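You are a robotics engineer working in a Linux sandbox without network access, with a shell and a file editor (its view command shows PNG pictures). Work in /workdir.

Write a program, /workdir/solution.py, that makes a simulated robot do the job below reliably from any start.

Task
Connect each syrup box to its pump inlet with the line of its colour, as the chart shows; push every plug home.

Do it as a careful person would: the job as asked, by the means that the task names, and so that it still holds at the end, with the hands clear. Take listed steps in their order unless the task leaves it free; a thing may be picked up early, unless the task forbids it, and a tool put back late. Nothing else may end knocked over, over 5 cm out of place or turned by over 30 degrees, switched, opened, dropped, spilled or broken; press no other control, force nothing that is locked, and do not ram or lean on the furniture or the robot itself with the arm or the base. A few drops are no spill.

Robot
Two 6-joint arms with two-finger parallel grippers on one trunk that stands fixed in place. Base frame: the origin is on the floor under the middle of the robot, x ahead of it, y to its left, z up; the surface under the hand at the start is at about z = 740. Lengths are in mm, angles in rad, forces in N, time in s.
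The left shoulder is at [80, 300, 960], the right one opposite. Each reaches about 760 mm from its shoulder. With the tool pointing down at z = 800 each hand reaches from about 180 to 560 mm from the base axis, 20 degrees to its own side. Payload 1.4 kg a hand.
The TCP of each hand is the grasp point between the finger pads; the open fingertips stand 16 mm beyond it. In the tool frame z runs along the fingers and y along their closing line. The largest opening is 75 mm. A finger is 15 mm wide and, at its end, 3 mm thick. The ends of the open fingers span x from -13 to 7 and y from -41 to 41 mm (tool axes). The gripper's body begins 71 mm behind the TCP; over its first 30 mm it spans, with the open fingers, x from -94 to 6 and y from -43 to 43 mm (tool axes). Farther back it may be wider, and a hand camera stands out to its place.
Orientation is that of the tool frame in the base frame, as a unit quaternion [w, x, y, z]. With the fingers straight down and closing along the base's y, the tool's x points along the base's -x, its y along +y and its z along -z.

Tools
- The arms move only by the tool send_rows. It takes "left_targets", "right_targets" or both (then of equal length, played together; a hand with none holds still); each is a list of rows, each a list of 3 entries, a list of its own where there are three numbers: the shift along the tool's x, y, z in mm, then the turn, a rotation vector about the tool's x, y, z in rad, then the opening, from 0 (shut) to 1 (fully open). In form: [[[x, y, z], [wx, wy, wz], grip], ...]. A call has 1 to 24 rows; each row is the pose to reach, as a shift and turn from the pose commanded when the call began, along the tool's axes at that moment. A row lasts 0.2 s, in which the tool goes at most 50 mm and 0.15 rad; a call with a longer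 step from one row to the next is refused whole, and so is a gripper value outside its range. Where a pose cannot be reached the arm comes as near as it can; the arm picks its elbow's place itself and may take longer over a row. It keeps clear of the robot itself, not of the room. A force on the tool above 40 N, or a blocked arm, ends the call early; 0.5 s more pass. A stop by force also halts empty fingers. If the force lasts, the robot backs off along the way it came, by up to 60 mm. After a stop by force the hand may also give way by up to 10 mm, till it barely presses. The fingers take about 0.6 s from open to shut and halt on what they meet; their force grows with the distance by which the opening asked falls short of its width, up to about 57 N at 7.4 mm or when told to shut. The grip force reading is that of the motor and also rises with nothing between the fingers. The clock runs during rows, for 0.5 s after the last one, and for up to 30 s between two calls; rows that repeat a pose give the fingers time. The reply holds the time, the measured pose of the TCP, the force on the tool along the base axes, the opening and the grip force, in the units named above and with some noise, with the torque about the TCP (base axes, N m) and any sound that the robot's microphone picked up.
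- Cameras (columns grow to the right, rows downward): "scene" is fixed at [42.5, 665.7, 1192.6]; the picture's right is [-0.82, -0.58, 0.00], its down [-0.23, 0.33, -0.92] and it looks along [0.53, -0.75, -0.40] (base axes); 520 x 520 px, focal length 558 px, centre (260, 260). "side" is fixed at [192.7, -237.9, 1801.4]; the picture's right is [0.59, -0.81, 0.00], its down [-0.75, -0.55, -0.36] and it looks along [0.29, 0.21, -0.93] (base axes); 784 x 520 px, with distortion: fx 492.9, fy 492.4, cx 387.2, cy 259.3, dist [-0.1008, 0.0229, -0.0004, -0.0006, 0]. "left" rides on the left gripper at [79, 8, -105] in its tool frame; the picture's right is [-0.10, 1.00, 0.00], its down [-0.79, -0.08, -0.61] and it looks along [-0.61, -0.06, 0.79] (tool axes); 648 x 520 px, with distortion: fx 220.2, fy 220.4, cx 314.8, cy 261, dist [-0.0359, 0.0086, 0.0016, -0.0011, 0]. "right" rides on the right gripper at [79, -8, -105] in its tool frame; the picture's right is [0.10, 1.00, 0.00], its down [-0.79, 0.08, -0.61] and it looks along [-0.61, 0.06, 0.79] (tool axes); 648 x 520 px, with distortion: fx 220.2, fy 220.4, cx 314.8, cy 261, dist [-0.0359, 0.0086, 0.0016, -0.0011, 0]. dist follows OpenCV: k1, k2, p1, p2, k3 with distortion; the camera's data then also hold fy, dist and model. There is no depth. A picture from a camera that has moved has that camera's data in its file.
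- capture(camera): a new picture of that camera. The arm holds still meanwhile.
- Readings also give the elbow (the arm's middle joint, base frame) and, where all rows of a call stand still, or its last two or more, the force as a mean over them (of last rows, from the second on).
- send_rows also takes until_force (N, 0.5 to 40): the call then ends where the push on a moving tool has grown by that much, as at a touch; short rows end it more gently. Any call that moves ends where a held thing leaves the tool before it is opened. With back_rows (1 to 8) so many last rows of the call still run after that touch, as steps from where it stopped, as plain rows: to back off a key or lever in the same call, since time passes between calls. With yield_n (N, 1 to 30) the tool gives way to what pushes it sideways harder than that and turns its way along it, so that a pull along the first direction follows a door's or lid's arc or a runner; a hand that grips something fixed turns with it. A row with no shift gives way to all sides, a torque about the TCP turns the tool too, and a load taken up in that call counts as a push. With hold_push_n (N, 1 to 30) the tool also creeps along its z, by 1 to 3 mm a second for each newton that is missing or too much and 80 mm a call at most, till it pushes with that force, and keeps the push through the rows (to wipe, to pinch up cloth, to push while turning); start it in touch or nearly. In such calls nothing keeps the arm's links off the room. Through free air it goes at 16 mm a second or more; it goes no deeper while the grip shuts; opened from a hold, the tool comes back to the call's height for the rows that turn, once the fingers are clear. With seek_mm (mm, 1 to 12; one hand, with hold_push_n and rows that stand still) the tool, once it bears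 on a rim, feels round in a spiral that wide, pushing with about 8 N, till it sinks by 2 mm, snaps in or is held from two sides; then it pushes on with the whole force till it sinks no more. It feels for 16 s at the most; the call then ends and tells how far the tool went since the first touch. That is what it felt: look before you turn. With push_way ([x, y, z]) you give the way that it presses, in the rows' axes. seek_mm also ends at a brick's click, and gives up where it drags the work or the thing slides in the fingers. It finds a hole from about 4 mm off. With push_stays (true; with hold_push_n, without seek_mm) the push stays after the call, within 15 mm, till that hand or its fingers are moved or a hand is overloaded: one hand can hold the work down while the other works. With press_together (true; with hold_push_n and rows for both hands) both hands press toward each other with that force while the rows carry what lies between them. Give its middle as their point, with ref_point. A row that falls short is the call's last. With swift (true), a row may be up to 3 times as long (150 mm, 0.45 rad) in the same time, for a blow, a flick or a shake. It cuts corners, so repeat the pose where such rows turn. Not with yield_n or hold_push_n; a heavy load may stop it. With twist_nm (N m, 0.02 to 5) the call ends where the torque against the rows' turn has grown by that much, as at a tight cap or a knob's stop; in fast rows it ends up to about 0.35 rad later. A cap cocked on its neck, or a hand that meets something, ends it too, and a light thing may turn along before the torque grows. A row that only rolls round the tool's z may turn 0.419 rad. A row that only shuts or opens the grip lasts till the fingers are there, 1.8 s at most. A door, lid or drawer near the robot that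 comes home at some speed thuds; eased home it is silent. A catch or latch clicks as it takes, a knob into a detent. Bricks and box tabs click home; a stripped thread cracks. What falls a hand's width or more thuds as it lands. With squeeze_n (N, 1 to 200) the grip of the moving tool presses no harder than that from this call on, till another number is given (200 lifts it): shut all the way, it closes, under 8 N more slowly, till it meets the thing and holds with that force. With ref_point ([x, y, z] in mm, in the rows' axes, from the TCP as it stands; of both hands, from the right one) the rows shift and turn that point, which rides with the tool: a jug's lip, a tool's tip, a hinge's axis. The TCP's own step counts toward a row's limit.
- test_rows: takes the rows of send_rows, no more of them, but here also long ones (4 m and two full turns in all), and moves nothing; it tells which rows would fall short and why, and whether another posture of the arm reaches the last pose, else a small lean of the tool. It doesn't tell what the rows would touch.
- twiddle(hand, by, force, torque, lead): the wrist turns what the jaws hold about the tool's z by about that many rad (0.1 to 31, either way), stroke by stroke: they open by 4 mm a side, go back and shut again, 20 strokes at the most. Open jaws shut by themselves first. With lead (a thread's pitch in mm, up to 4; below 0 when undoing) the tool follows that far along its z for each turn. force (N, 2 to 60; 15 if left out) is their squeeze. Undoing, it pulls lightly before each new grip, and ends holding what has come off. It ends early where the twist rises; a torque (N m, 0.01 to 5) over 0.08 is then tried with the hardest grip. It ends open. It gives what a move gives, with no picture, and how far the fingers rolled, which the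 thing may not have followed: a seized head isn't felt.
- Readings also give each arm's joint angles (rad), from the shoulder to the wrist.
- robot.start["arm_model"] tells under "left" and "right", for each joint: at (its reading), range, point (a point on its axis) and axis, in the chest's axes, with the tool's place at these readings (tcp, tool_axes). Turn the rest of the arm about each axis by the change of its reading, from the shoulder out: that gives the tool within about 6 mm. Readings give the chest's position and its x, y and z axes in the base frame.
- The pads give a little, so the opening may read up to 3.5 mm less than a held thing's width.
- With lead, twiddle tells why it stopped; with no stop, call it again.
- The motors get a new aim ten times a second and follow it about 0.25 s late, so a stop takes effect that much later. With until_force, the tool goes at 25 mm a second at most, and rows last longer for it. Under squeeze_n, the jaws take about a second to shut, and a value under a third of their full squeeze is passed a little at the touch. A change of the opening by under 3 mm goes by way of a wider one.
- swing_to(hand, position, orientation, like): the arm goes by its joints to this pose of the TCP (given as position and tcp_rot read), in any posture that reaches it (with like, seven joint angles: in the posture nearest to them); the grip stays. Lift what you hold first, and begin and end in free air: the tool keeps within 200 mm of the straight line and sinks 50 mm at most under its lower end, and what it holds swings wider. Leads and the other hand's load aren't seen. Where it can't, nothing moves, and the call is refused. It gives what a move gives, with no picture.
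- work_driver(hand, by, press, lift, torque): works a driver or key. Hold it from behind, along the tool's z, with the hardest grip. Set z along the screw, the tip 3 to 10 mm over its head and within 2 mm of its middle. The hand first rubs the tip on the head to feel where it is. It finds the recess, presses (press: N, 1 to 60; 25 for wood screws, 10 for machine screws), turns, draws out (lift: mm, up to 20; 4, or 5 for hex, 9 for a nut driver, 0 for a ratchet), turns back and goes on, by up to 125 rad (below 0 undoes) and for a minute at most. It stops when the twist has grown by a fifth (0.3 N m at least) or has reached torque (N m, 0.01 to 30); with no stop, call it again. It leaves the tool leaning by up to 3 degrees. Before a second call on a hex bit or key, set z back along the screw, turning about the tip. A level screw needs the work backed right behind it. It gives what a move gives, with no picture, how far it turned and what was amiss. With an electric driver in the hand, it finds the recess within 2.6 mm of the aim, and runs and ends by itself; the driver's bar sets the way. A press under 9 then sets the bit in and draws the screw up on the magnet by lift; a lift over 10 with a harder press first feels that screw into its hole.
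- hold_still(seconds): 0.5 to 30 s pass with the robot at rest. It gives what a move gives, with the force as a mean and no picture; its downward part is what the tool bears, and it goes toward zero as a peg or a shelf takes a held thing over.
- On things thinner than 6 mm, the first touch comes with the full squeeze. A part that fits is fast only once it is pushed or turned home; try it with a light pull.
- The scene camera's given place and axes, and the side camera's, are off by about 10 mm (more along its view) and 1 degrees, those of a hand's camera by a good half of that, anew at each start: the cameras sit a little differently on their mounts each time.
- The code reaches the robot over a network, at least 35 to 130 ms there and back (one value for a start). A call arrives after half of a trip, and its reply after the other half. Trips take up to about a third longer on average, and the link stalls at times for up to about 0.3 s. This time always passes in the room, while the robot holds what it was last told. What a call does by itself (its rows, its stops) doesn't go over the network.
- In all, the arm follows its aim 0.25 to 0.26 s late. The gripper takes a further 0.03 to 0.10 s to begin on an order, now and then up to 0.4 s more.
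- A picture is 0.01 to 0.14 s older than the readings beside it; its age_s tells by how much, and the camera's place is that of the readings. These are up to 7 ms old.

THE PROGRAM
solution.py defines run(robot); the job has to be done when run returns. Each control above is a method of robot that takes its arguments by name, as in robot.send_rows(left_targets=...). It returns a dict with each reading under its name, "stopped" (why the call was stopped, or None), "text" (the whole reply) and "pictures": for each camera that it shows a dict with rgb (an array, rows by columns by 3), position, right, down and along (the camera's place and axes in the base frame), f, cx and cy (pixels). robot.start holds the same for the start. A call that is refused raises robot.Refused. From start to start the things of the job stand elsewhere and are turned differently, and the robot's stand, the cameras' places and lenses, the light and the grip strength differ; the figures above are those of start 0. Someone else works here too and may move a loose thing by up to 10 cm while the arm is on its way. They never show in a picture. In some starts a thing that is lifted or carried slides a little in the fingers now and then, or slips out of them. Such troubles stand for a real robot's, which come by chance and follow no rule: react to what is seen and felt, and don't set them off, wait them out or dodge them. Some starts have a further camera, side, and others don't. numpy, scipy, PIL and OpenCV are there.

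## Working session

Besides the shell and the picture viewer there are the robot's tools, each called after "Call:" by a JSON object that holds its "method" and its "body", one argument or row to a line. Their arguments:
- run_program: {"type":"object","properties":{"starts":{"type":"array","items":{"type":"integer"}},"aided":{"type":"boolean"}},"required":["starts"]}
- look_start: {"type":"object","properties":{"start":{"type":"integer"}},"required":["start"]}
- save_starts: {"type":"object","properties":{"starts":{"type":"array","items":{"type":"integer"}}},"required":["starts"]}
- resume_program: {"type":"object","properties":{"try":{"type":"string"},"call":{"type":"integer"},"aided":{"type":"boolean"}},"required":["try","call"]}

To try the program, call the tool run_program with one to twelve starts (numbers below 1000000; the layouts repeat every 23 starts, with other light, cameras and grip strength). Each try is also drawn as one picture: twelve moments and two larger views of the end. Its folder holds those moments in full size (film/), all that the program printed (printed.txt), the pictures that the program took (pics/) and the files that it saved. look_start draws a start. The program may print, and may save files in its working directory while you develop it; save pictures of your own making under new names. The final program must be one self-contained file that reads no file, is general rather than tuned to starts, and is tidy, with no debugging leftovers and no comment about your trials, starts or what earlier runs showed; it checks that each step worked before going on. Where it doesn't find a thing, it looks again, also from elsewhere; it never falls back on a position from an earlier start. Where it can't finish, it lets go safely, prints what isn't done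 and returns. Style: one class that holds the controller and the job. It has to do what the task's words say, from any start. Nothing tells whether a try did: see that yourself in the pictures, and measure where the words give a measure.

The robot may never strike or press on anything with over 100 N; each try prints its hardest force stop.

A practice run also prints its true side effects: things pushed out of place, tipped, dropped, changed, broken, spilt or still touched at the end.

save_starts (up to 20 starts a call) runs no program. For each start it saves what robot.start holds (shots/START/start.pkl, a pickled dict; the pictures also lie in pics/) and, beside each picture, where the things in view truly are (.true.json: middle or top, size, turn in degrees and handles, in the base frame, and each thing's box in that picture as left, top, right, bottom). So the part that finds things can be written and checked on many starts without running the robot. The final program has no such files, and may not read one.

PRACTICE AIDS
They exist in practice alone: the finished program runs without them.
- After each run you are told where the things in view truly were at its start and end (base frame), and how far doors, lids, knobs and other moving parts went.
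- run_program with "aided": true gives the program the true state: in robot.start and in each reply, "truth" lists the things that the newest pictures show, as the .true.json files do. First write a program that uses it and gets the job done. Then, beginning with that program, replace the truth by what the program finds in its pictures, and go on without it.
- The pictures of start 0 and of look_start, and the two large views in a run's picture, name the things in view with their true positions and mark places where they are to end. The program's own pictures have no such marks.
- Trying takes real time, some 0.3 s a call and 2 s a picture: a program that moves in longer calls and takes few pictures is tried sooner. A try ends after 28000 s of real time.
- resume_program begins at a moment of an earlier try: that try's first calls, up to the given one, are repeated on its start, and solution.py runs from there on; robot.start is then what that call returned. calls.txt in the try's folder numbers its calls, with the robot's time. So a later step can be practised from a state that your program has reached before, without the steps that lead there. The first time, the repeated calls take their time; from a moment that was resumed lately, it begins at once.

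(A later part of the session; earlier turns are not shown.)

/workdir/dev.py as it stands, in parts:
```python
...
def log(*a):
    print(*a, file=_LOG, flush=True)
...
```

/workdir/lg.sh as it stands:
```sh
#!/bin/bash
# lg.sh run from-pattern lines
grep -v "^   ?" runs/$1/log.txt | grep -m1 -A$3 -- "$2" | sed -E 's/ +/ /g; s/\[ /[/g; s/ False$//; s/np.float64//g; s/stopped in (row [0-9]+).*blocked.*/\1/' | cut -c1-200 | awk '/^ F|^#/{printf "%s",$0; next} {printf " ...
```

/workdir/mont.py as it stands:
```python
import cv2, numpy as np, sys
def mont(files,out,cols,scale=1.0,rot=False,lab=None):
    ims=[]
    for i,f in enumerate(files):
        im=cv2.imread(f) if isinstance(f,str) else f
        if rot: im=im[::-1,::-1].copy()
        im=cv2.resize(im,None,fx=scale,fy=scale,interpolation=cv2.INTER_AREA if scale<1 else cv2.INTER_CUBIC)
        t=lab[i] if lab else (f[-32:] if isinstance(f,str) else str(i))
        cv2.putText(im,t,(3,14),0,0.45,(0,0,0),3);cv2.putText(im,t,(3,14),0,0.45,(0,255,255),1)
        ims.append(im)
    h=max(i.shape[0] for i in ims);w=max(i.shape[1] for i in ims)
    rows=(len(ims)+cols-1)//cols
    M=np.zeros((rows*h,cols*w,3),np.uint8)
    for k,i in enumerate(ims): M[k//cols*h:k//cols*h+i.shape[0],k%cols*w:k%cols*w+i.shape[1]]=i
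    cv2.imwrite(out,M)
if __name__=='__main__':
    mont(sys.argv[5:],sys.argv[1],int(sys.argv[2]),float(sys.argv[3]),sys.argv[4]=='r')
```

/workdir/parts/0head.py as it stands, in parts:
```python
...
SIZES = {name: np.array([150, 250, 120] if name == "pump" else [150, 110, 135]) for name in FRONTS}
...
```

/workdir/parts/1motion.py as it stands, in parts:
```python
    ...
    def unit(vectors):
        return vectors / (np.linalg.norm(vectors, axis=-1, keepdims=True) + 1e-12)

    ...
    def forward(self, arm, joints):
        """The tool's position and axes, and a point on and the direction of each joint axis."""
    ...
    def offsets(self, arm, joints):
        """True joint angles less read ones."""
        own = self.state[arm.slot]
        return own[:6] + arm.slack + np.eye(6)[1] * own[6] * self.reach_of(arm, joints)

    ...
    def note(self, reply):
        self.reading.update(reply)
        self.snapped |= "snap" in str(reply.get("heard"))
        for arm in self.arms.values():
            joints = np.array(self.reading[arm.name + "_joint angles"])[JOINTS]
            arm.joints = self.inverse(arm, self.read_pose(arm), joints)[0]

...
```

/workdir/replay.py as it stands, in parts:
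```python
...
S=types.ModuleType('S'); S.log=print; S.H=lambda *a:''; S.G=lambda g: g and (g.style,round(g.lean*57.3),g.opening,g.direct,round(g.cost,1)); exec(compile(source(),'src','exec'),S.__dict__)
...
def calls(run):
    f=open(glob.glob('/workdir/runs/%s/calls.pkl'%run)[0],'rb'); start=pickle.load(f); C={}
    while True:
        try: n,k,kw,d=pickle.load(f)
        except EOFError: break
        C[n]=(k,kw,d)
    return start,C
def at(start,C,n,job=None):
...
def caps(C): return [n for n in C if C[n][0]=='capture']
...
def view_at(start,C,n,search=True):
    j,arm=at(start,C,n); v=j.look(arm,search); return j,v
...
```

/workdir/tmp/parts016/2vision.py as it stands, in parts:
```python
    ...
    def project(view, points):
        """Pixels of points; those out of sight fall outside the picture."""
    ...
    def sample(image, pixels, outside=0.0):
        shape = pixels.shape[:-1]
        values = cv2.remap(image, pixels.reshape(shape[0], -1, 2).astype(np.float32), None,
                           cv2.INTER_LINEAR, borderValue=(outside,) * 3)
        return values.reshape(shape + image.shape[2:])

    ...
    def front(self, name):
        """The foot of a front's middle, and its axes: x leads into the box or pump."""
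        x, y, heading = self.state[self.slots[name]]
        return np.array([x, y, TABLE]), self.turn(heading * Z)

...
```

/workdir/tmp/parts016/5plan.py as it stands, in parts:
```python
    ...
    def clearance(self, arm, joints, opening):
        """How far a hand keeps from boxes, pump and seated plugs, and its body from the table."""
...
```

View /workdir/tmp/a.jpg

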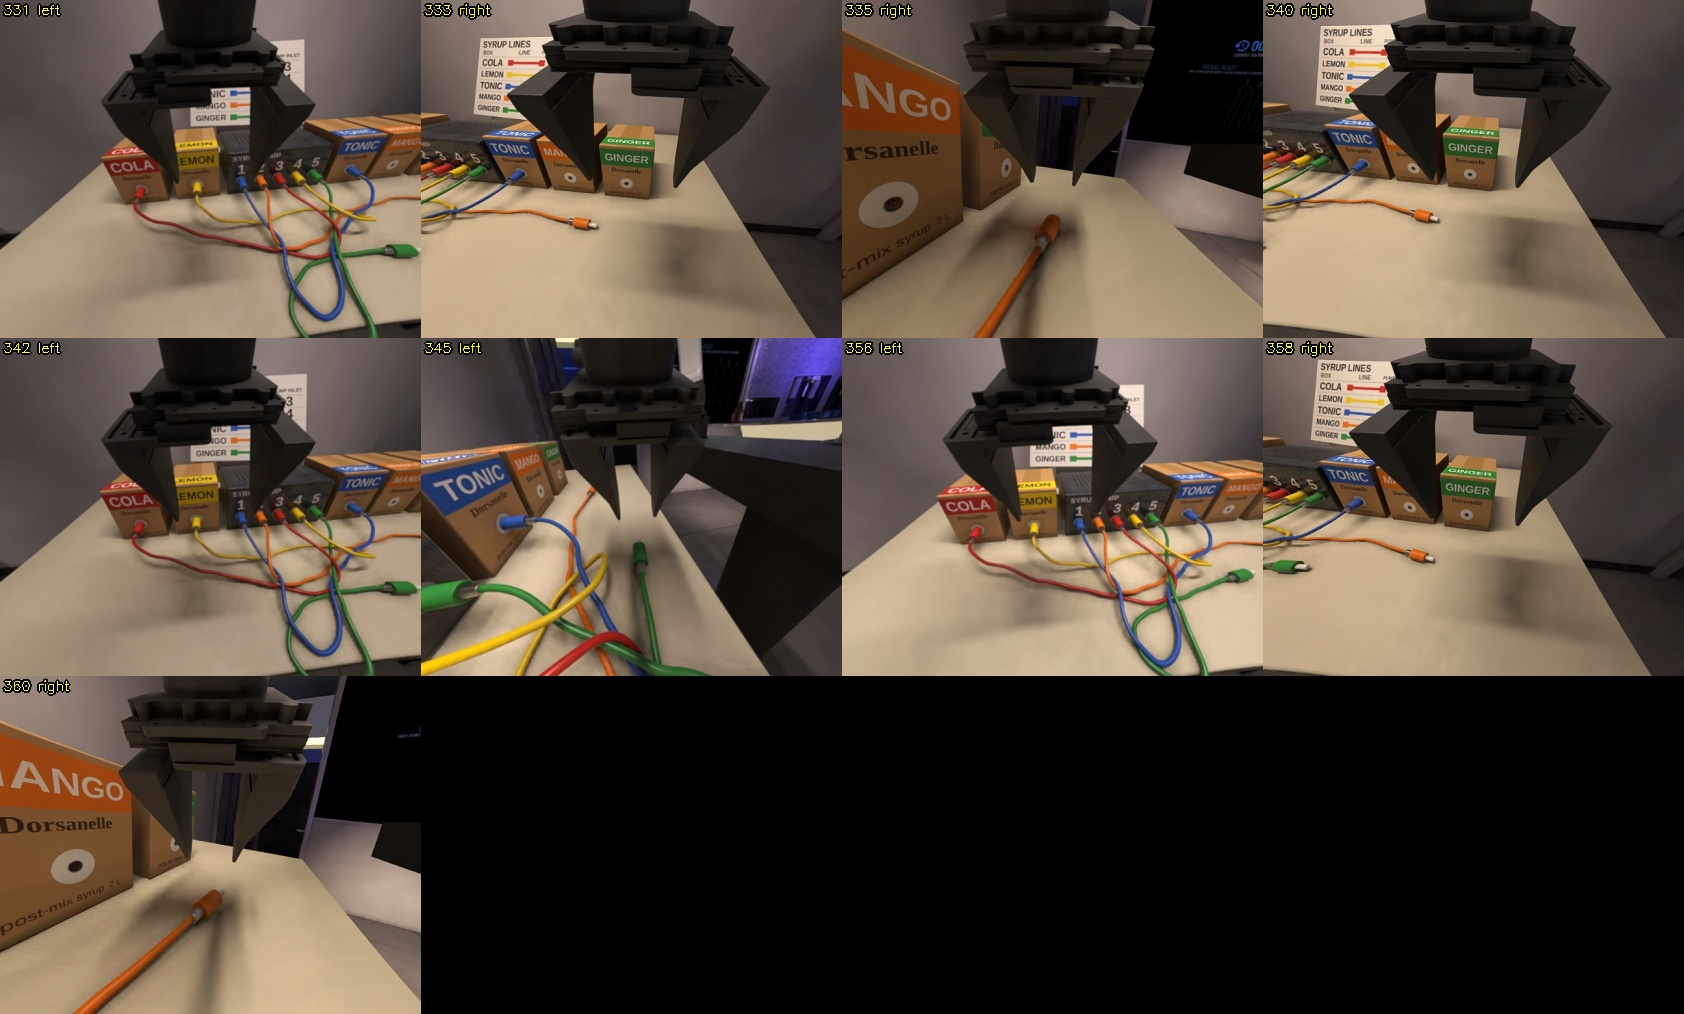

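```bash
cd /workdir && cat > /tmp/a.py <<'E'
from replay import *
s,C=calls('016_start22'); last=None
for n,(k,kw,d) in C.items():
    if k=='capture' or not 40<n<335: continue
    h=kw.get('hand') or ('left' if 'left_targets' in kw else 'right')
    if h=='left':
        p=np.r_[d['right_position'],d['right_force']]
        if d['stopped'] or k=='swing_to' or last is None or np.abs(p-last)[:3].max()>0.6: print(n,k,bool(d['stopped']),last,p)
        last=p
    else: last=None
E
python3 /tmp/a.py | head -50
```

```text
42 send_rows False None [ 341.6 -322.6  927.8    0.7    0.6   -0.7]
53 send_rows True [ 342.2 -322.7  928.5    0.    -0.3   -0.2] [ 342.2 -322.6  928.4    0.1    0.3    0. ]
54 swing_to False [ 342.2 -322.6  928.4    0.1    0.3    0. ] [ 342.2 -322.6  928.4    0.1    0.    -0.3]
64 send_rows False None [ 336.4 -500.2  934.8   -3.     1.7   -1.1]
98 send_rows False None [ 338.5 -322.1  918.1    2.4   -0.1    1.5]
128 send_rows False None [ 338.7 -320.7  922.1    0.9    0.9   -1.7]
162 send_rows False None [ 338.  -319.8  921.2   -0.7    0.6   -1.7]
165 send_rows False None [ 337.9 -500.4  942.2   -2.9    1.6   -1.1]
186 send_rows True [ 338.9 -502.2  944.1   -1.2    0.6    0. ] [ 339.1 -502.   944.3   -0.5    0.1    0.4]
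187 swing_to False [ 339.1 -502.   944.3   -0.5    0.1    0.4] [ 339.1 -502.   944.3    0.5   -0.1   -0.3]
196 send_rows False None [ 341.4 -322.8  921.3    3.    -0.1    0.8]
208 send_rows False None [ 341.2 -321.4  927.4    0.7    0.    -1.6]
214 send_rows False [ 342.  -321.4  928.2   -0.6   -0.3   -2. ] [ 342.6 -321.3  928.9    0.5    0.3   -1.4]
225 send_rows True [ 343.3 -321.7  930.     0.1   -0.1   -1.7] [ 343.4 -321.7  929.9    0.1    0.4    0. ]
226 swing_to False [ 343.4 -321.7  929.9    0.1    0.4    0. ] [ 343.4 -321.7  929.9   -0.2    1.1    1. ]
228 send_rows True [ 343.4 -321.7  929.9    0.     0.8   -0.1] [ 343.4 -321.7  929.9   -0.6   -0.2    0.1]
229 swing_to False [ 343.4 -321.7  929.9   -0.6   -0.2    0.1] [ 343.4 -321.7  929.9   -0.3    0.1    0.3]
232 send_rows True [ 343.4 -321.7  929.9   -0.2   -0.1    1.2] [ 343.4 -321.7  929.9   -0.1   -0.4    0. ]
233 swing_to False [ 343.4 -321.7  929.9   -0.1   -0.4    0. ] [ 343.4 -321.7  929.9   -0.6   -0.2   -0.8]
235 send_rows True [ 343.4 -321.7  929.9   -0.6   -0.5   -1. ] [ 343.4 -321.7  929.9    0.    -0.4    0. ]
236 swing_to False [ 343.4 -321.7  929.9    0.    -0.4    0. ] [ 343.4 -321.7  929.9    0.    -0.3    0. ]
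247 send_rows False None [ 333.6 -321.3  913.5    0.2   -0.1    1.7]
264 send_rows False None [ 338.1 -321.8  920.1   -0.6    0.1   -1.3]
275 send_rows False [ 339.8 -322.2  922.    -0.1    0.7   -0.3] [ 340.  -321.9  922.6    0.2    0.    -1.8]
281 send_rows True [ 340.4 -321.9  923.1   -0.4   -0.9   -1.3] [ 340.4 -322.   923.     0.9   -0.2   -0.5]
282 swing_to False [ 340.4 -322.   923.     0.9   -0.2   -0.5] [ 340.4 -322.   922.9   -0.2    0.2    0.2]
284 send_rows True [ 340.4 -322.   922.9   -0.2   -0.3    0.4] [ 340.4 -322.1  922.9    0.5   -0.2   -0.1]
285 swing_to False [ 340.4 -322.1  922.9    0.5   -0.2   -0.1] [ 340.4 -322.1  922.9    0.3   -0.2    0.4]
288 send_rows True [ 340.4 -322.   922.9    0.1    0.4   -0.2] [ 340.4 -322.1  922.9   -0.9    1.     0.1]
289 swing_to False [ 340.4 -322.1  922.9   -0.9    1.     0.1] [ 340.4 -322.1  922.9    0.7    0.2   -1.1]
291 send_rows True [ 340.4 -322.1  922.9   -0.1   -0.2    0. ] [ 340.4 -322.1  922.9   -0.4    0.3   -0.6]
292 swing_to False [ 340.4 -322.1  922.9   -0.4    0.3   -0.6] [ 340.4 -322.1  922.9    0.1   -0.1   -0.3]
294 send_rows True [ 340.4 -322.1  922.9    0.4    0.6   -0.3] [ 340.4 -322.1  922.9    0.7   -0.6    0.4]
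295 swing_to False [ 340.4 -322.1  922.9    0.7   -0.6    0.4] [ 340.4 -322.1  922.9    0.9    1.3    0.3]
304 send_rows False None [ 340.6 -322.4  923.1    0.2    1.4    0. ]
324 send_rows True [ 340.6 -322.5  923.4    1.3    0.2    0.1] [ 340.6 -322.6  923.3    0.1   -0.4    0. ]
325 swing_to False [ 340.6 -322.6  923.3    0.1   -0.4    0. ] [ 340.6 -322.5  923.3   -0.2    0.1   -0.1]
```

```bash
cd /workdir && cat > /tmp/a.py <<'E'
from replay import *
s,C=calls('017_start13'); last=None
for n,(k,kw,d) in C.items():
    if k=='capture' or not (78<n<85 or 106<n<113): continue
    print(n,k,d['clock'],d['right_position'],d['right_force'],d['right_wrist_torque'])
E
python3 /tmp/a.py | head -50; ./lg.sh 016_start13 "HANDLE 381" 8; python3 replay.py 016_start13 379 390
```

```text
79 send_rows 119.4 [357.7, -319.4, 936.7] [-0.3, -0.3, -0.9] [-0.01, -0.03, -0.02]
80 send_rows 120.2 [357.7, -319.4, 936.7] [0.5, 0.9, -0.8] [-0.01, -0.02, -0.03]
81 send_rows 122.0 [357.8, -319.5, 936.8] [1.2, 0.1, -1.3] [-0.02, -0.03, -0.04]
82 swing_to 122.9 [357.7, -319.4, 936.9] [0.3, -0.9, -0.9] [-0.04, -0.01, -0.05]
83 send_rows 123.7 [357.8, -319.4, 937.0] [0.1, -0.1, -1.0] [-0.01, -0.02, -0.01]
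84 send_rows 125.0 [357.8, -319.5, 937.1] [0.1, 0.4, -0.7] [-0.01, -0.02, -0.02]
107 send_rows 162.2 [354.1, -320.8, 928.0] [-0.5, 0.2, 1.0] [0.05, 0.04, 0.01]
108 send_rows 163.0 [354.1, -320.8, 928.0] [-0.4, 0.0, 0.9] [0.06, 0.01, 0.0]
109 send_rows 164.8 [354.0, -320.8, 927.8] [-0.1, -0.3, 0.4] [0.04, 0.05, 0.01]
110 swing_to 165.7 [354.0, -320.8, 927.8] [-1.1, 0.0, 1.0] [0.02, 0.06, 0.0]
111 send_rows 166.5 [354.0, -320.8, 927.7] [0.1, -0.9, 1.0] [0.01, 0.05, -0.03]
112 send_rows 167.7 [354.0, -320.8, 927.7] [-0.7, 0.2, -0.1] [0.03, 0.02, -0.03]

HANDLE 381 540.0 orange orange ('right', 1, 40) lean0 sk26 o39 direct 0.9
 look_for 383 [(array([0.88, -0.69, -0.56]), -123, (1.43), (0.94))]#385 ~ the right forearm leant on something, up to 6 N#386 ~ the right forearm leant on something, up to 9 N
 clasp 386 ('right', 1, 40) lean0 sk26 o39 direct 0.9 -3.0 [1.16 0.86 3.36] width 16.3#387 ~ the right forearm leant on something, up to 6 N
 present 389 True [481.99 -314.02 -0.01] held [-6.29 -0. 15.08] 39.9
 hold 389 [0. 0. 0.5] 0.0 0.67
 astray [-12. 2. -2.]
```

View /workdir/tmp/a.jpg

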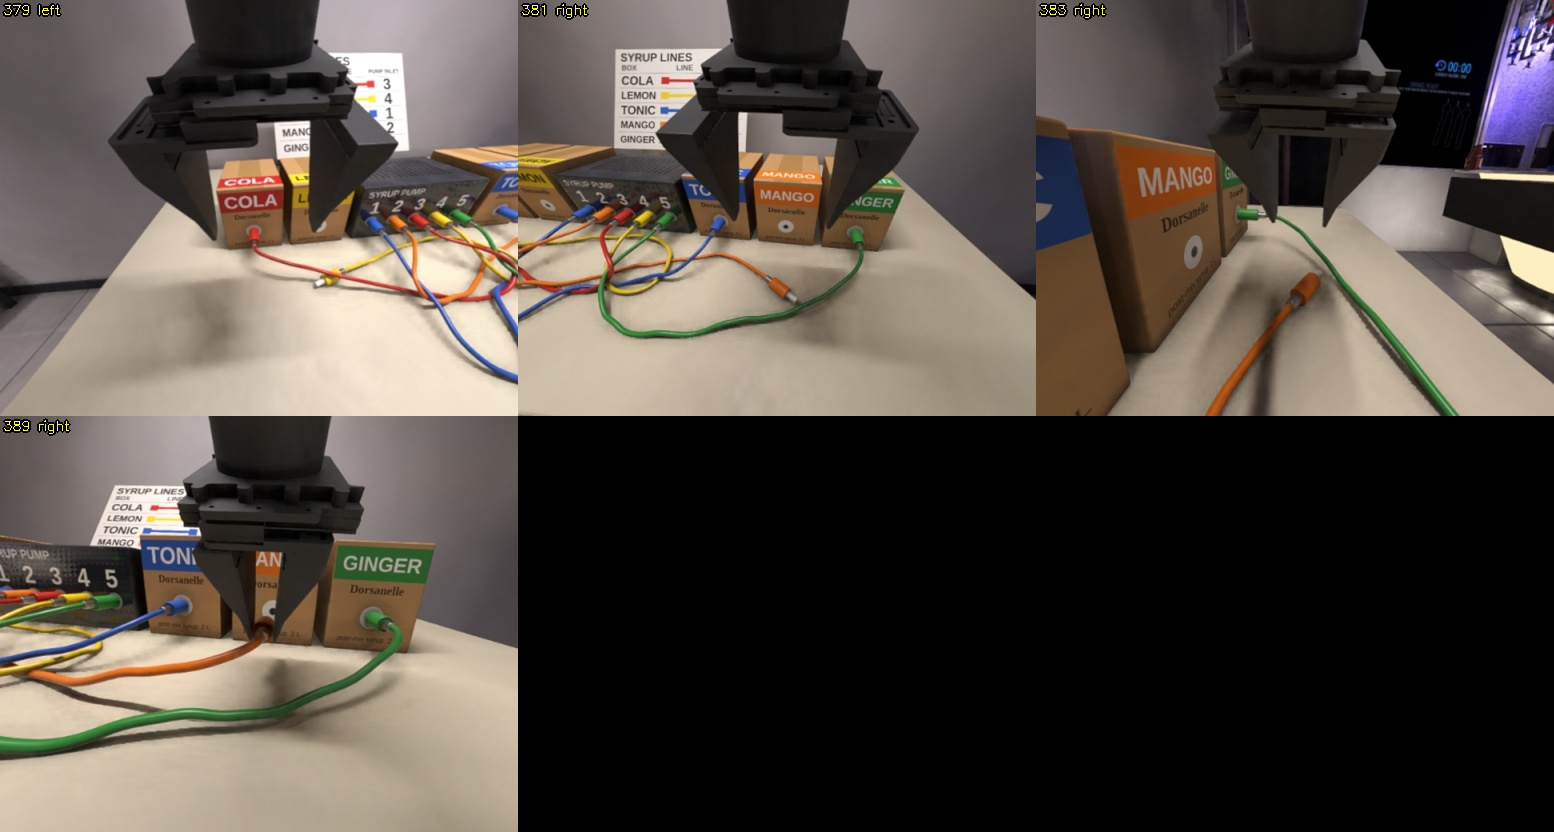

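```bash
cd /workdir && grep -h -c "leant" runs/01[1-7]*/log.txt | tr '\n' ' '; grep "leant" runs/01[1-7]*/log.txt | cut -c1-120; cat > /tmp/a.py <<'E'
from replay import *
import re
rows=[]
for run in sorted(glob.glob('runs/016*'))+sorted(glob.glob('runs/015*')):
    s,C=calls(run[5:]); lean={int(m) for m in re.findall(r'#(\d+)\s+~ the \w+ \w+ leant',open(run+'/log.txt').read())}
    cl=[int(m) for m in re.findall(r'clasp (\d+)',open(run+'/log.txt').read())]
    for n in sorted(set(cl)|lean):
        c=max(x for x in caps(C) if x<n); j,_=at(s,C,c); k,kw,d=C[n]
        if k!='send_rows': continue
        h='left' if 'left_targets' in kw else 'right'; j.note(dict(d)); a=j.arms[h]
        P,R,piv,ax=j.forward(a,a.joints+j.offsets(a,a.joints))
        def gap(p):
            g=[]
            for name in j.found:
                foot,axes=j.front(name); out=np.abs((p-foot)@axes-S.SIZES[name]*[.5,0,.5])-S.SIZES[name]/2
                g.append(np.linalg.norm(np.maximum(out,0)))
            return min(g)
        w=P+R@S.WRIST
        rows.append((gap(piv[3]),gap(piv[4]),gap(w),run[5:],n,n in lean,j.clearance(a,a.joints,17),piv[3],piv[4],w,ax[3]))
for key in (0,1):
  print()
  for r in sorted(rows,key=lambda r:r[key])[:7]: print(*[np.round(x,1) if not isinstance(x,(str,bool)) else x for x in r])
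print()
for r in rows:
  if r[5]: print(*[np.round(x,1) if not isinstance(x,(str,bool)) else x for x in r])
E
python3 /tmp/a.py
```

```text
0 0 0 0 0 0 0 0 3 0 0 0 0 0 0 0 0 0 0 0 1 0 0 0 0 0 0 0 0 0 3 0 0 0 0 0 0 0 0 0 0 runs/012_start0/log.txt:#53   ~ the left forearm leant on something, up to 4 N
runs/012_start0/log.txt:#54   ~ the left forearm leant on something, up to 5 N
runs/012_start0/log.txt:#55   ~ the left forearm leant on something, up to 6 N
runs/015_start16/log.txt:#13   ~ the left wrist leant on something, up to 5 N
runs/016_start13/log.txt:#385   ~ the right forearm leant on something, up to 6 N
runs/016_start13/log.txt:#386   ~ the right forearm leant on something, up to 9 N
runs/016_start13/log.txt:#387   ~ the right forearm leant on something, up to 6 N

122.9 59.0 87.4 015_start8 327 False 2.4 [436.9 103.1 978.8] [452.6  94.9 896.8] [419.  112.6 907.4] [ 0.5  0.9 -0. ]
123.8 72.5 107.0 015_start8 359 False 15.9 [425.1 118.6 974.2] [428.4 116.9 890.3] [396.6 132.9 907.1] [ 0.4  0.9 -0. ]
123.8 64.0 101.8 016_start17 205 False 9.0 [ 473.3 -179.3  979.1] [ 479.7 -177.5  895.4] [ 444.9 -187.9  911. ] [-0.3  1.  -0. ]
124.7 72.0 111.0 016_start22 308 False 20.5 [423.9 308.6 975.8] [427.4 308.6 892. ] [391.7 307.9 908.9] [-0.  1.  0.]
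125.6 69.2 106.8 016_start20 237 False 15.0 [ 480.  -166.2  977.7] [ 485.9 -164.3  894.1] [ 451.4 -175.5  909.7] [-0.3  1.   0. ]
127.0 43.2 71.9 016_start21 231 False 3.3 [424.3 281.6 983.5] [466.7 279.5 911.2] [427.2 281.6 909.4] [ 0.1  1.  -0. ]
127.3 86.1 121.4 016_start21 410 False 24.5 [421.1 146.8 965.1] [409.7 151.6 882.1] [380.4 164.2 905.6] [0.4 0.9 0. ]

127.0 43.2 71.9 016_start21 231 False 3.3 [424.3 281.6 983.5] [466.7 279.5 911.2] [427.2 281.6 909.4] [ 0.1  1.  -0. ]
130.3 46.8 76.6 016_start11 101 False 4.5 [ 406.5 -321.   983.2] [ 450.  -323.6  911.5] [ 410.6 -321.5  909.1] [ 0.1  1.  -0. ]
131.8 48.1 74.8 016_start13 538 False 8.2 [425.  246.1 990.2] [465.4 240.2 916.9] [426.4 246.  916. ] [ 0.1  1.  -0. ]
135.5 52.8 84.4 015_start14 464 False 4.5 [473.6 280.2 983.6] [516.9 278.1 911.8] [477.6 280.1 909.5] [ 0.  1. -0.]
137.3 53.5 79.0 015_start15 152 False 10.9 [422.4 300.4 982.8] [475.3 300.5 917.8] [436.7 300.6 910. ] [-0.  1. -0.]
137.0 54.1 84.1 016_start13 124 False 8.5 [405.5 236.1 983.5] [451.1 227.7 913.7] [412.6 235.  909.6] [ 0.2  1.  -0. ]
138.6 54.8 80.1 016_start26 69 False 12.1 [ 460.  -331.5  980.8] [ 515.  -335.8  917.6] [ 476.7 -333.   908.5] [ 0.1  1.  -0. ]

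128.3 60.3 98.6 016_start13 385 True 5.6 [ 410.1 -223.5  980.9] [ 427.3 -219.7  898.9] [ 390.2 -228.   909.5] [-0.2  1.  -0. ]
128.1 60.1 98.4 016_start13 386 True 5.4 [ 410.3 -223.4  980.8] [ 427.4 -219.5  898.8] [ 390.3 -227.9  909.4] [-0.2  1.  -0. ]
167.2 88.0 121.4 016_start13 387 True 30.0 [ 412.5 -220.7 1026.8] [ 428.8 -216.9  944.7] [ 391.9 -225.5  955.7] [-0.2  1.  -0. ]
448.9 399.3 381.2 015_start16 13 True 212.2 [ 321.3   81.  1254.4] [ 384.6   28.  1240.4] [ 366.4   43.5 1209. ] [ 0.6  0.8 -0. ]
```

```bash
cd /workdir && cat > /tmp/a.py <<'E'
from replay import *
import re
rows=[]
for run in sorted(glob.glob('runs/016*'))+sorted(glob.glob('runs/015*'))+['runs/012_start0']:
    s,C=calls(run[5:]); lean={int(m) for m in re.findall(r'#(\d+)\s+~ the \w+ forearm leant',open(run+'/log.txt').read())}
    cl=[int(m) for m in re.findall(r'clasp (\d+)',open(run+'/log.txt').read())]
    for n in sorted(set(cl)|lean):
        c=min([x for x in caps(C) if x>n] or [caps(C)[-1]])
        try: j,_=at(s,C,c)
        except Exception as e: print(run,e); break
        k,kw,d=C[n]
        if k!='send_rows': continue
        h='left' if 'left_targets' in kw else 'right'; j.note(dict(d)); a=j.arms[h]
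        P,R,piv,ax=j.forward(a,a.joints+j.offsets(a,a.joints))
        w=P+R@S.WRIST; sh=j.unit(piv[4]-w); up=j.unit(piv[3]-piv[4]-((piv[3]-piv[4])@sh)*sh); F=np.array([sh,up,np.cross(sh,up)])
        pts=np.vstack([j.front(nm)[0]+(np.mgrid[0:1,-.5:.5:30j,.5:1:30j].reshape(3,-1).T*S.SIZES[nm])@j.front(nm)[1].T for nm in j.found])
        L=(pts-w)@F.T; rad=np.hypot(L[:,1],L[:,2]); g=np.hypot(np.maximum(L[:,0]-85,0),np.maximum(rad-30,0)); i=g.argmin()
        rows.append((g[i],run[5:],n,n in lean,L[i],(piv[3]-w)@F.T,pts[i]))
for r in sorted(rows,key=lambda r:r[0])[:22]: print(*[np.round(x,1) if not isinstance(x,(str,bool)) else x for x in r])
E
python3 /tmp/a.py
```

```text
0.0 012_start0 53 True [ 81.4 -29.8   2.4] [ 0.4 74.2  0. ] [542.1 128.3 875. ]
0.0 012_start0 54 True [ 81.4 -29.7   2.7] [ 0.4 74.2  0. ] [542.1 128.3 875. ]
5.4 015_start8 327 False [ 89.3 -24.6 -22.2] [ 0.3 74.2  0. ] [501.1  97.8 860. ]
6.9 016_start13 386 True [ 91.2 -15.   29.3] [ 0.5 74.2 -0. ] [ 482.7 -240.2  875. ]
7.1 016_start13 385 True [ 91.5 -15.1  29.2] [ 0.5 74.2 -0. ] [ 482.7 -240.2  875. ]
7.1 015_start2 107 False [ 87.2 -35.2 -10.7] [ 0.4 74.3 -0. ] [541.6 281.5 875. ]
8.4 016_start17 492 False [ 92.5 -21.   26.5] [ 0.4 74.2 -0. ] [ 540.2 -169.   875. ]
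8.6 015_start5 181 False [ 93.5 -19.1 -24.8] [ 0.4 74.2 -0. ] [499.5 219.7 875. ]
9.0 016_start21 231 False [ 61.  -39.    1.4] [ 0.4 74.1 -0. ] [490.6 276.2 875. ]
9.5 015_start19 272 False [ 91.  -37.   -4.9] [ 0.3 74.3 -0. ] [561.9  81.8 860. ]
9.6 016_start11 101 False [ 65.3 -39.6   0.3] [ 0.4 74.2 -0. ] [ 478.6 -323.8  875. ]
10.8 015_start14 464 False [ 73.2 -40.8   0.6] [ 0.3 74.2 -0. ] [554.1 275.8 875. ]
10.8 016_start17 205 False [95.4 -0.7 32.8] [ 0.4 74.2  0. ] [ 540.2 -195.   875. ]
11.5 015_start7 204 False [ 88.8 -40.8  -0.2] [ 0.5 74.2 -0. ] [494.6 326.9 875. ]
11.8 016_start27 223 False [ 96.8 -13.5  23.2] [ 0.5 74.3  0. ] [ 496.7 -237.8  875. ]
11.9 015_start5 253 False [ 92.3 -34.4 -19.3] [ 0.4 74.2 -0. ] [500.3 103.8 860. ]
12.5 016_start17 174 False [ 93.5 -39.    3.9] [ 0.5 74.2 -0. ] [553.  323.9 875. ]
12.8 015_start8 280 False [ 92.9 -37.3 -14.6] [ 0.3 74.2  0. ] [502.2  80.  860. ]
13.0 015_start14 340 False [ 97.2 -33.5  -8.3] [ 0.3 74.2  0. ] [553.9 279.5 875. ]
13.3 016_start21 103 False [ 97.1 -33.1 -12.9] [ 0.4 74.1  0. ] [491.3 223.3 875. ]
13.4 016_start22 200 False [ 86.7 -41.7 -11.8] [ 0.5 74.3 -0. ] [496.2 304.3 875. ]
13.5 015_start6 168 False [ 98.1 -11.1 -31.3] [ 0.3 74.3  0. ] [493.2 231.  875. ]
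```

```bash
cd /workdir && grep -E "^   \? blue|^HANDLE" runs/016_start11/log.txt | head -20 | cut -c1-150; cat > /tmp/a.py <<'E'
from replay import *
import re
run=sys.argv[1]; s,C=calls(run); cs=caps(C); a,b=int(sys.argv[2]),int(sys.argv[3])
hs=[int(m) for m in re.findall(r'^(?:HANDLE|TUG) (\d+)',open('runs/'+run+'/log.txt').read(),re.M)]+[cs[-1]]
ims=[];lab=[]
G=np.moveaxis(np.mgrid[640:190:-1.5,480:-480:-1.5,744:745][...,0],0,2)
for n in hs:
    if not a<=n<=b: continue
    two=[c for c in cs if c<=n][-2:]; im=np.zeros(G.shape,'f4')
    for c in two:
        j,v=view_at(s,C,c); t=j.sample(v.rgb,j.project(v,G)); m=v.arm.side*G[...,1]>0; im[m]=t[m]
    ims.append(im[:,:,::-1].clip(0,255).astype('u1').copy()); lab.append(str(n))
mont(ims,'tmp/a.jpg',3,1,lab=lab)
E
cp /tmp/a.py top.py; python3 top.py 016_start11 0 270
```

```text
   ? blue pump [260. 286. 749.] 89 1.36 ('left', 1, 40) lean0 sk-13 o35 direct 0.4
HANDLE 34 47.9 blue pump ('left', 1, 40) lean0 sk-13 o35 direct 0.4
HANDLE 63 89.2 green pump ('left', 1, 40) lean10 sk0 o33 direct 0.3
HANDLE 96 141.8 yellow pump ('right', 1, 40) lean0 sk0 o33 direct 0.0
HANDLE 125 186.5 orange pump ('left', 1, 40) lean0 sk0 o33 direct 0.0
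HANDLE 154 230.2 red pump ('right', 1, 40) lean0 sk0 o33 direct 0.0
HANDLE 183 274.6 green green ('right', 1, 40) lean0 sk0 o33 direct 0.0
HANDLE 222 328.4 green green push_home
HANDLE 246 357.2 green green push_home
   ? blue blue [396. 116. 749.] -162 1.2 ('right', -1, 40) lean0 sk0 o33 relay 4.3
HANDLE 276 408.8 yellow yellow ('left', 1, 40) lean0 sk0 o33 direct 0.0
   ? blue blue [393.  -0. 749.] 12 1.22 ('right', 1, 40) lean0 sk0 o33 direct 0.0
   ? blue pump [397. 117. 749.] -162 1.19 ('left', -1, 25) lean0 sk0 o33 relay 4.0
HANDLE 307 455.2 red red ('left', 1, 40) lean0 sk-26 o39 direct 0.9
   ? blue pump [397. 115. 749.] -158 1.22 ('left', -1, 25) lean0 sk0 o33 relay 4.0
   ? blue blue [393.  -0. 749.] 13 1.17 ('right', 1, 40) lean0 sk0 o33 direct 0.0
HANDLE 337 500.6 blue pump ('left', -1, 25) lean0 sk0 o33 relay 4.0
   ? blue blue [394.   0. 749.] 12 1.21 ('right', 1, 40) lean0 sk0 o33 direct 0.0
   ? blue pump [397. 116. 749.] -158 1.23 ('right', -1, 25) lean0 sk0 o33 relay 4.0
HANDLE 345 514.5 orange pump ('left', -1, 40) lean0 sk0 o33 relay 4.3
```

View /workdir/tmp/a.jpg

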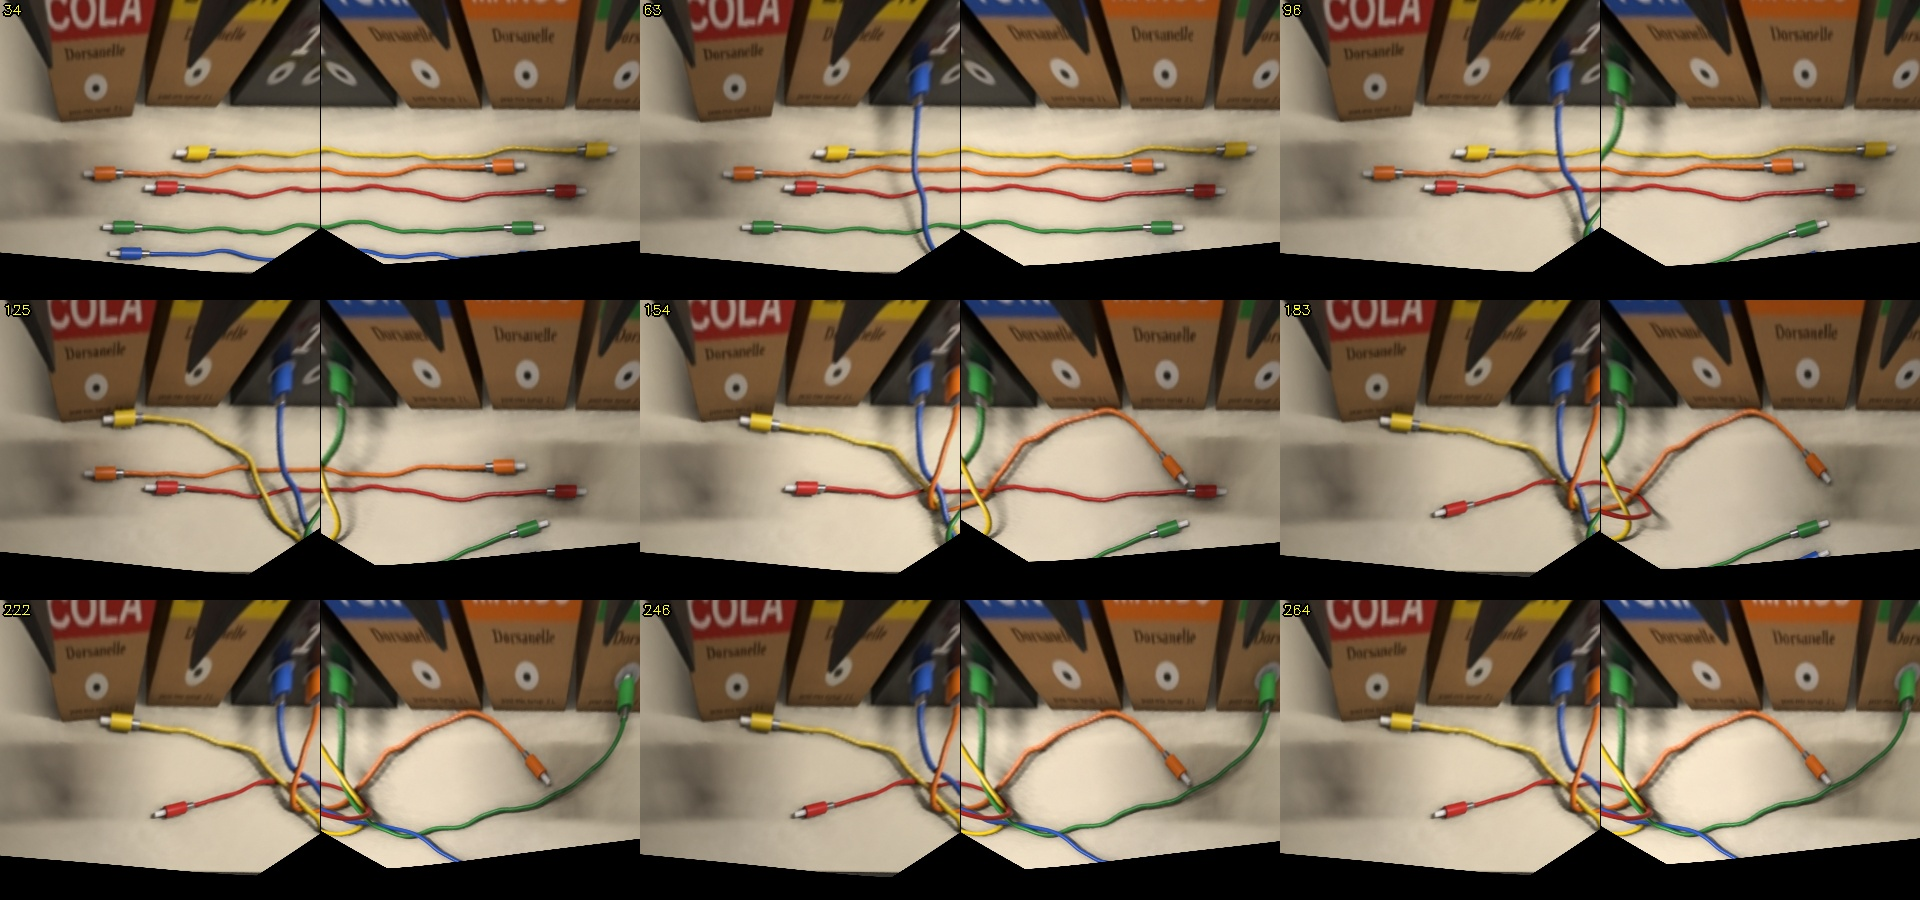

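```bash
cd /workdir && python3 top.py 016_start23 0 335; grep -E "^   \? green|^HANDLE" runs/016_start23/log.txt | head -24 | cut -c1-110
```

```text
   ? green pump [441. 275. 749.] 88 1.43 ('left', 1, 25) lean0 sk0 o33 relay 3.5
   ? green green [ 510. -316.  749.] -83 1.34 ('right', 1, 40) lean20 sk0 o33 direct 0.7
HANDLE 32 47.6 blue pump ('left', 1, 40) lean10 sk-13 o35 direct 0.8
   ? green pump [442. 275. 749.] 88 1.43 ('left', 1, 25) lean0 sk0 o33 relay 3.5
   ? green green [ 510. -316.  749.] -82 1.32 ('right', 1, 40) lean20 sk0 o33 direct 0.7
HANDLE 61 89.3 blue blue ('right', 1, 40) lean0 sk0 o33 direct 0.0
HANDLE 99 138.8 blue blue push_home
   ? green pump [442. 274. 749.] 88 1.4 ('left', 1, 25) lean0 sk0 o33 relay 3.5
   ? green green [ 509. -316.  749.] -83 1.37 ('right', 1, 40) lean20 sk0 o33 direct 0.7
HANDLE 117 160.9 yellow pump ('right', 1, 40) lean0 sk0 o33 direct 0.0
   ? green pump [439. 277. 749.] 88 1.4 ('left', 1, 25) lean0 sk0 o33 relay 3.5
   ? green green [ 507. -317.  749.] -85 1.31 ('right', 1, 40) lean20 sk0 o33 direct 0.7
HANDLE 147 204.2 orange pump ('left', 1, 40) lean-20 sk0 o33 direct 0.7
   ? green pump [440. 277. 749.] 87 1.42 ('left', 1, 25) lean0 sk0 o33 relay 3.5
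   ? green green [ 509. -317.  749.] -83 1.35 ('right', 1, 40) lean20 sk0 o33 direct 0.7
HANDLE 184 257.4 red pump ('right', 1, 40) lean0 sk0 o33 direct 0.0
   ? green pump [440. 277. 749.] 88 1.43 ('left', 1, 25) lean0 sk0 o33 relay 3.5
   ? green green [ 509. -317.  749.] -84 1.35 ('right', 1, 40) lean20 sk0 o33 direct 0.7
HANDLE 215 303.9 yellow yellow ('left', 1, 40) lean0 sk0 o33 direct 0.0
   ? green pump [441. 277. 749.] 89 1.42 ('left', 1, 25) lean0 sk0 o33 relay 3.5
   ? green green [ 509. -317.  749.] -84 1.34 ('right', 1, 40) lean20 sk0 o33 direct 0.7
HANDLE 245 346.9 green green ('right', 1, 40) lean20 sk0 o33 direct 0.7
HANDLE 279 392.6 orange orange ('right', 1, 40) lean0 sk0 o33 direct 0.0
   ? green pump [449.  46. 749.] 61 1.38 ('right', 1, 40) lean0 sk0 o33 direct 0.0
```

View /workdir/tmp/a.jpg

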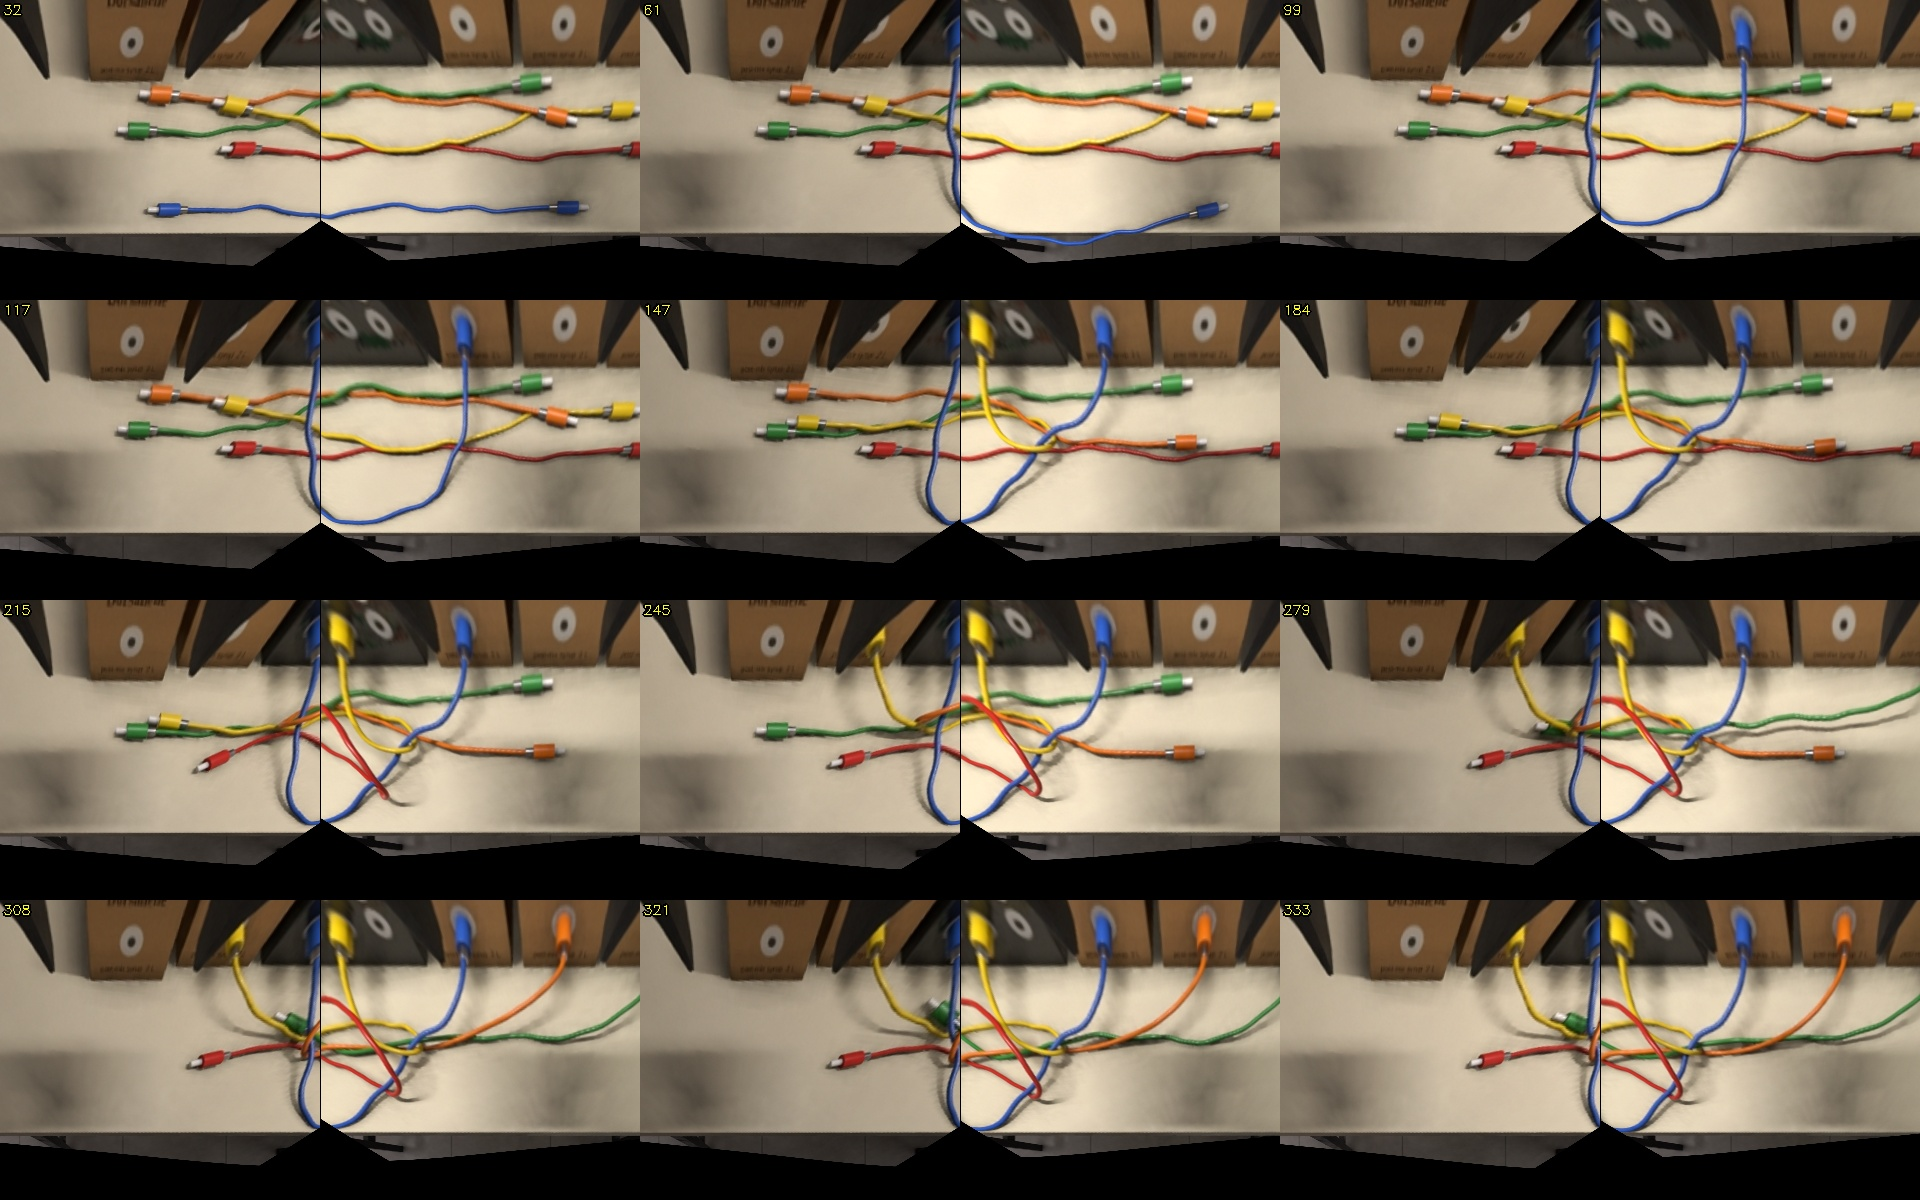

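```bash
cd /workdir && python3 top.py 016_start17 0 335; ./lg.sh 016_start17 "HANDLE 199" 12
```

```text
HANDLE 199 300.2 red pump ('right', 1, 40) lean0 sk0 o33 direct 0.0
 look_for 202 [(array([0.31, -0.69, -0.72]), -92, (1.42), (0.94))]
 clasp 205 ('right', 1, 40) lean-10 sk0 o33 direct 0.3 -3.0 [-0.43 5.87 3.8 ] width 16.9
 present 208 True [548.36 98.77 -0.03] held [-5.97 -0. 18.4 ] 39.9
 hold 208 [0. 0. -0.25] 0.0 0.61
 gap 11 211 True [-7.2 -0.14 4.74] [6.25 -10.76 17. -12.94 -3.1 6.67]
 astray [-4. 1. 5.]
 astray [-2. 1. 3.]
 astray [-4. 3. 5.]
 INSERT FAILED 215
 set_down 215 (array([430.85, -280. , 749. ]), -75) 16.4
HANDLE 224 352.1 yellow yellow ('left', 1, 40) lean-10 sk0 o33 direct 0.3
 look_for 226 [(array([1.92, 1.36, -0.56]), 65, (1.27), (0.62))]
```

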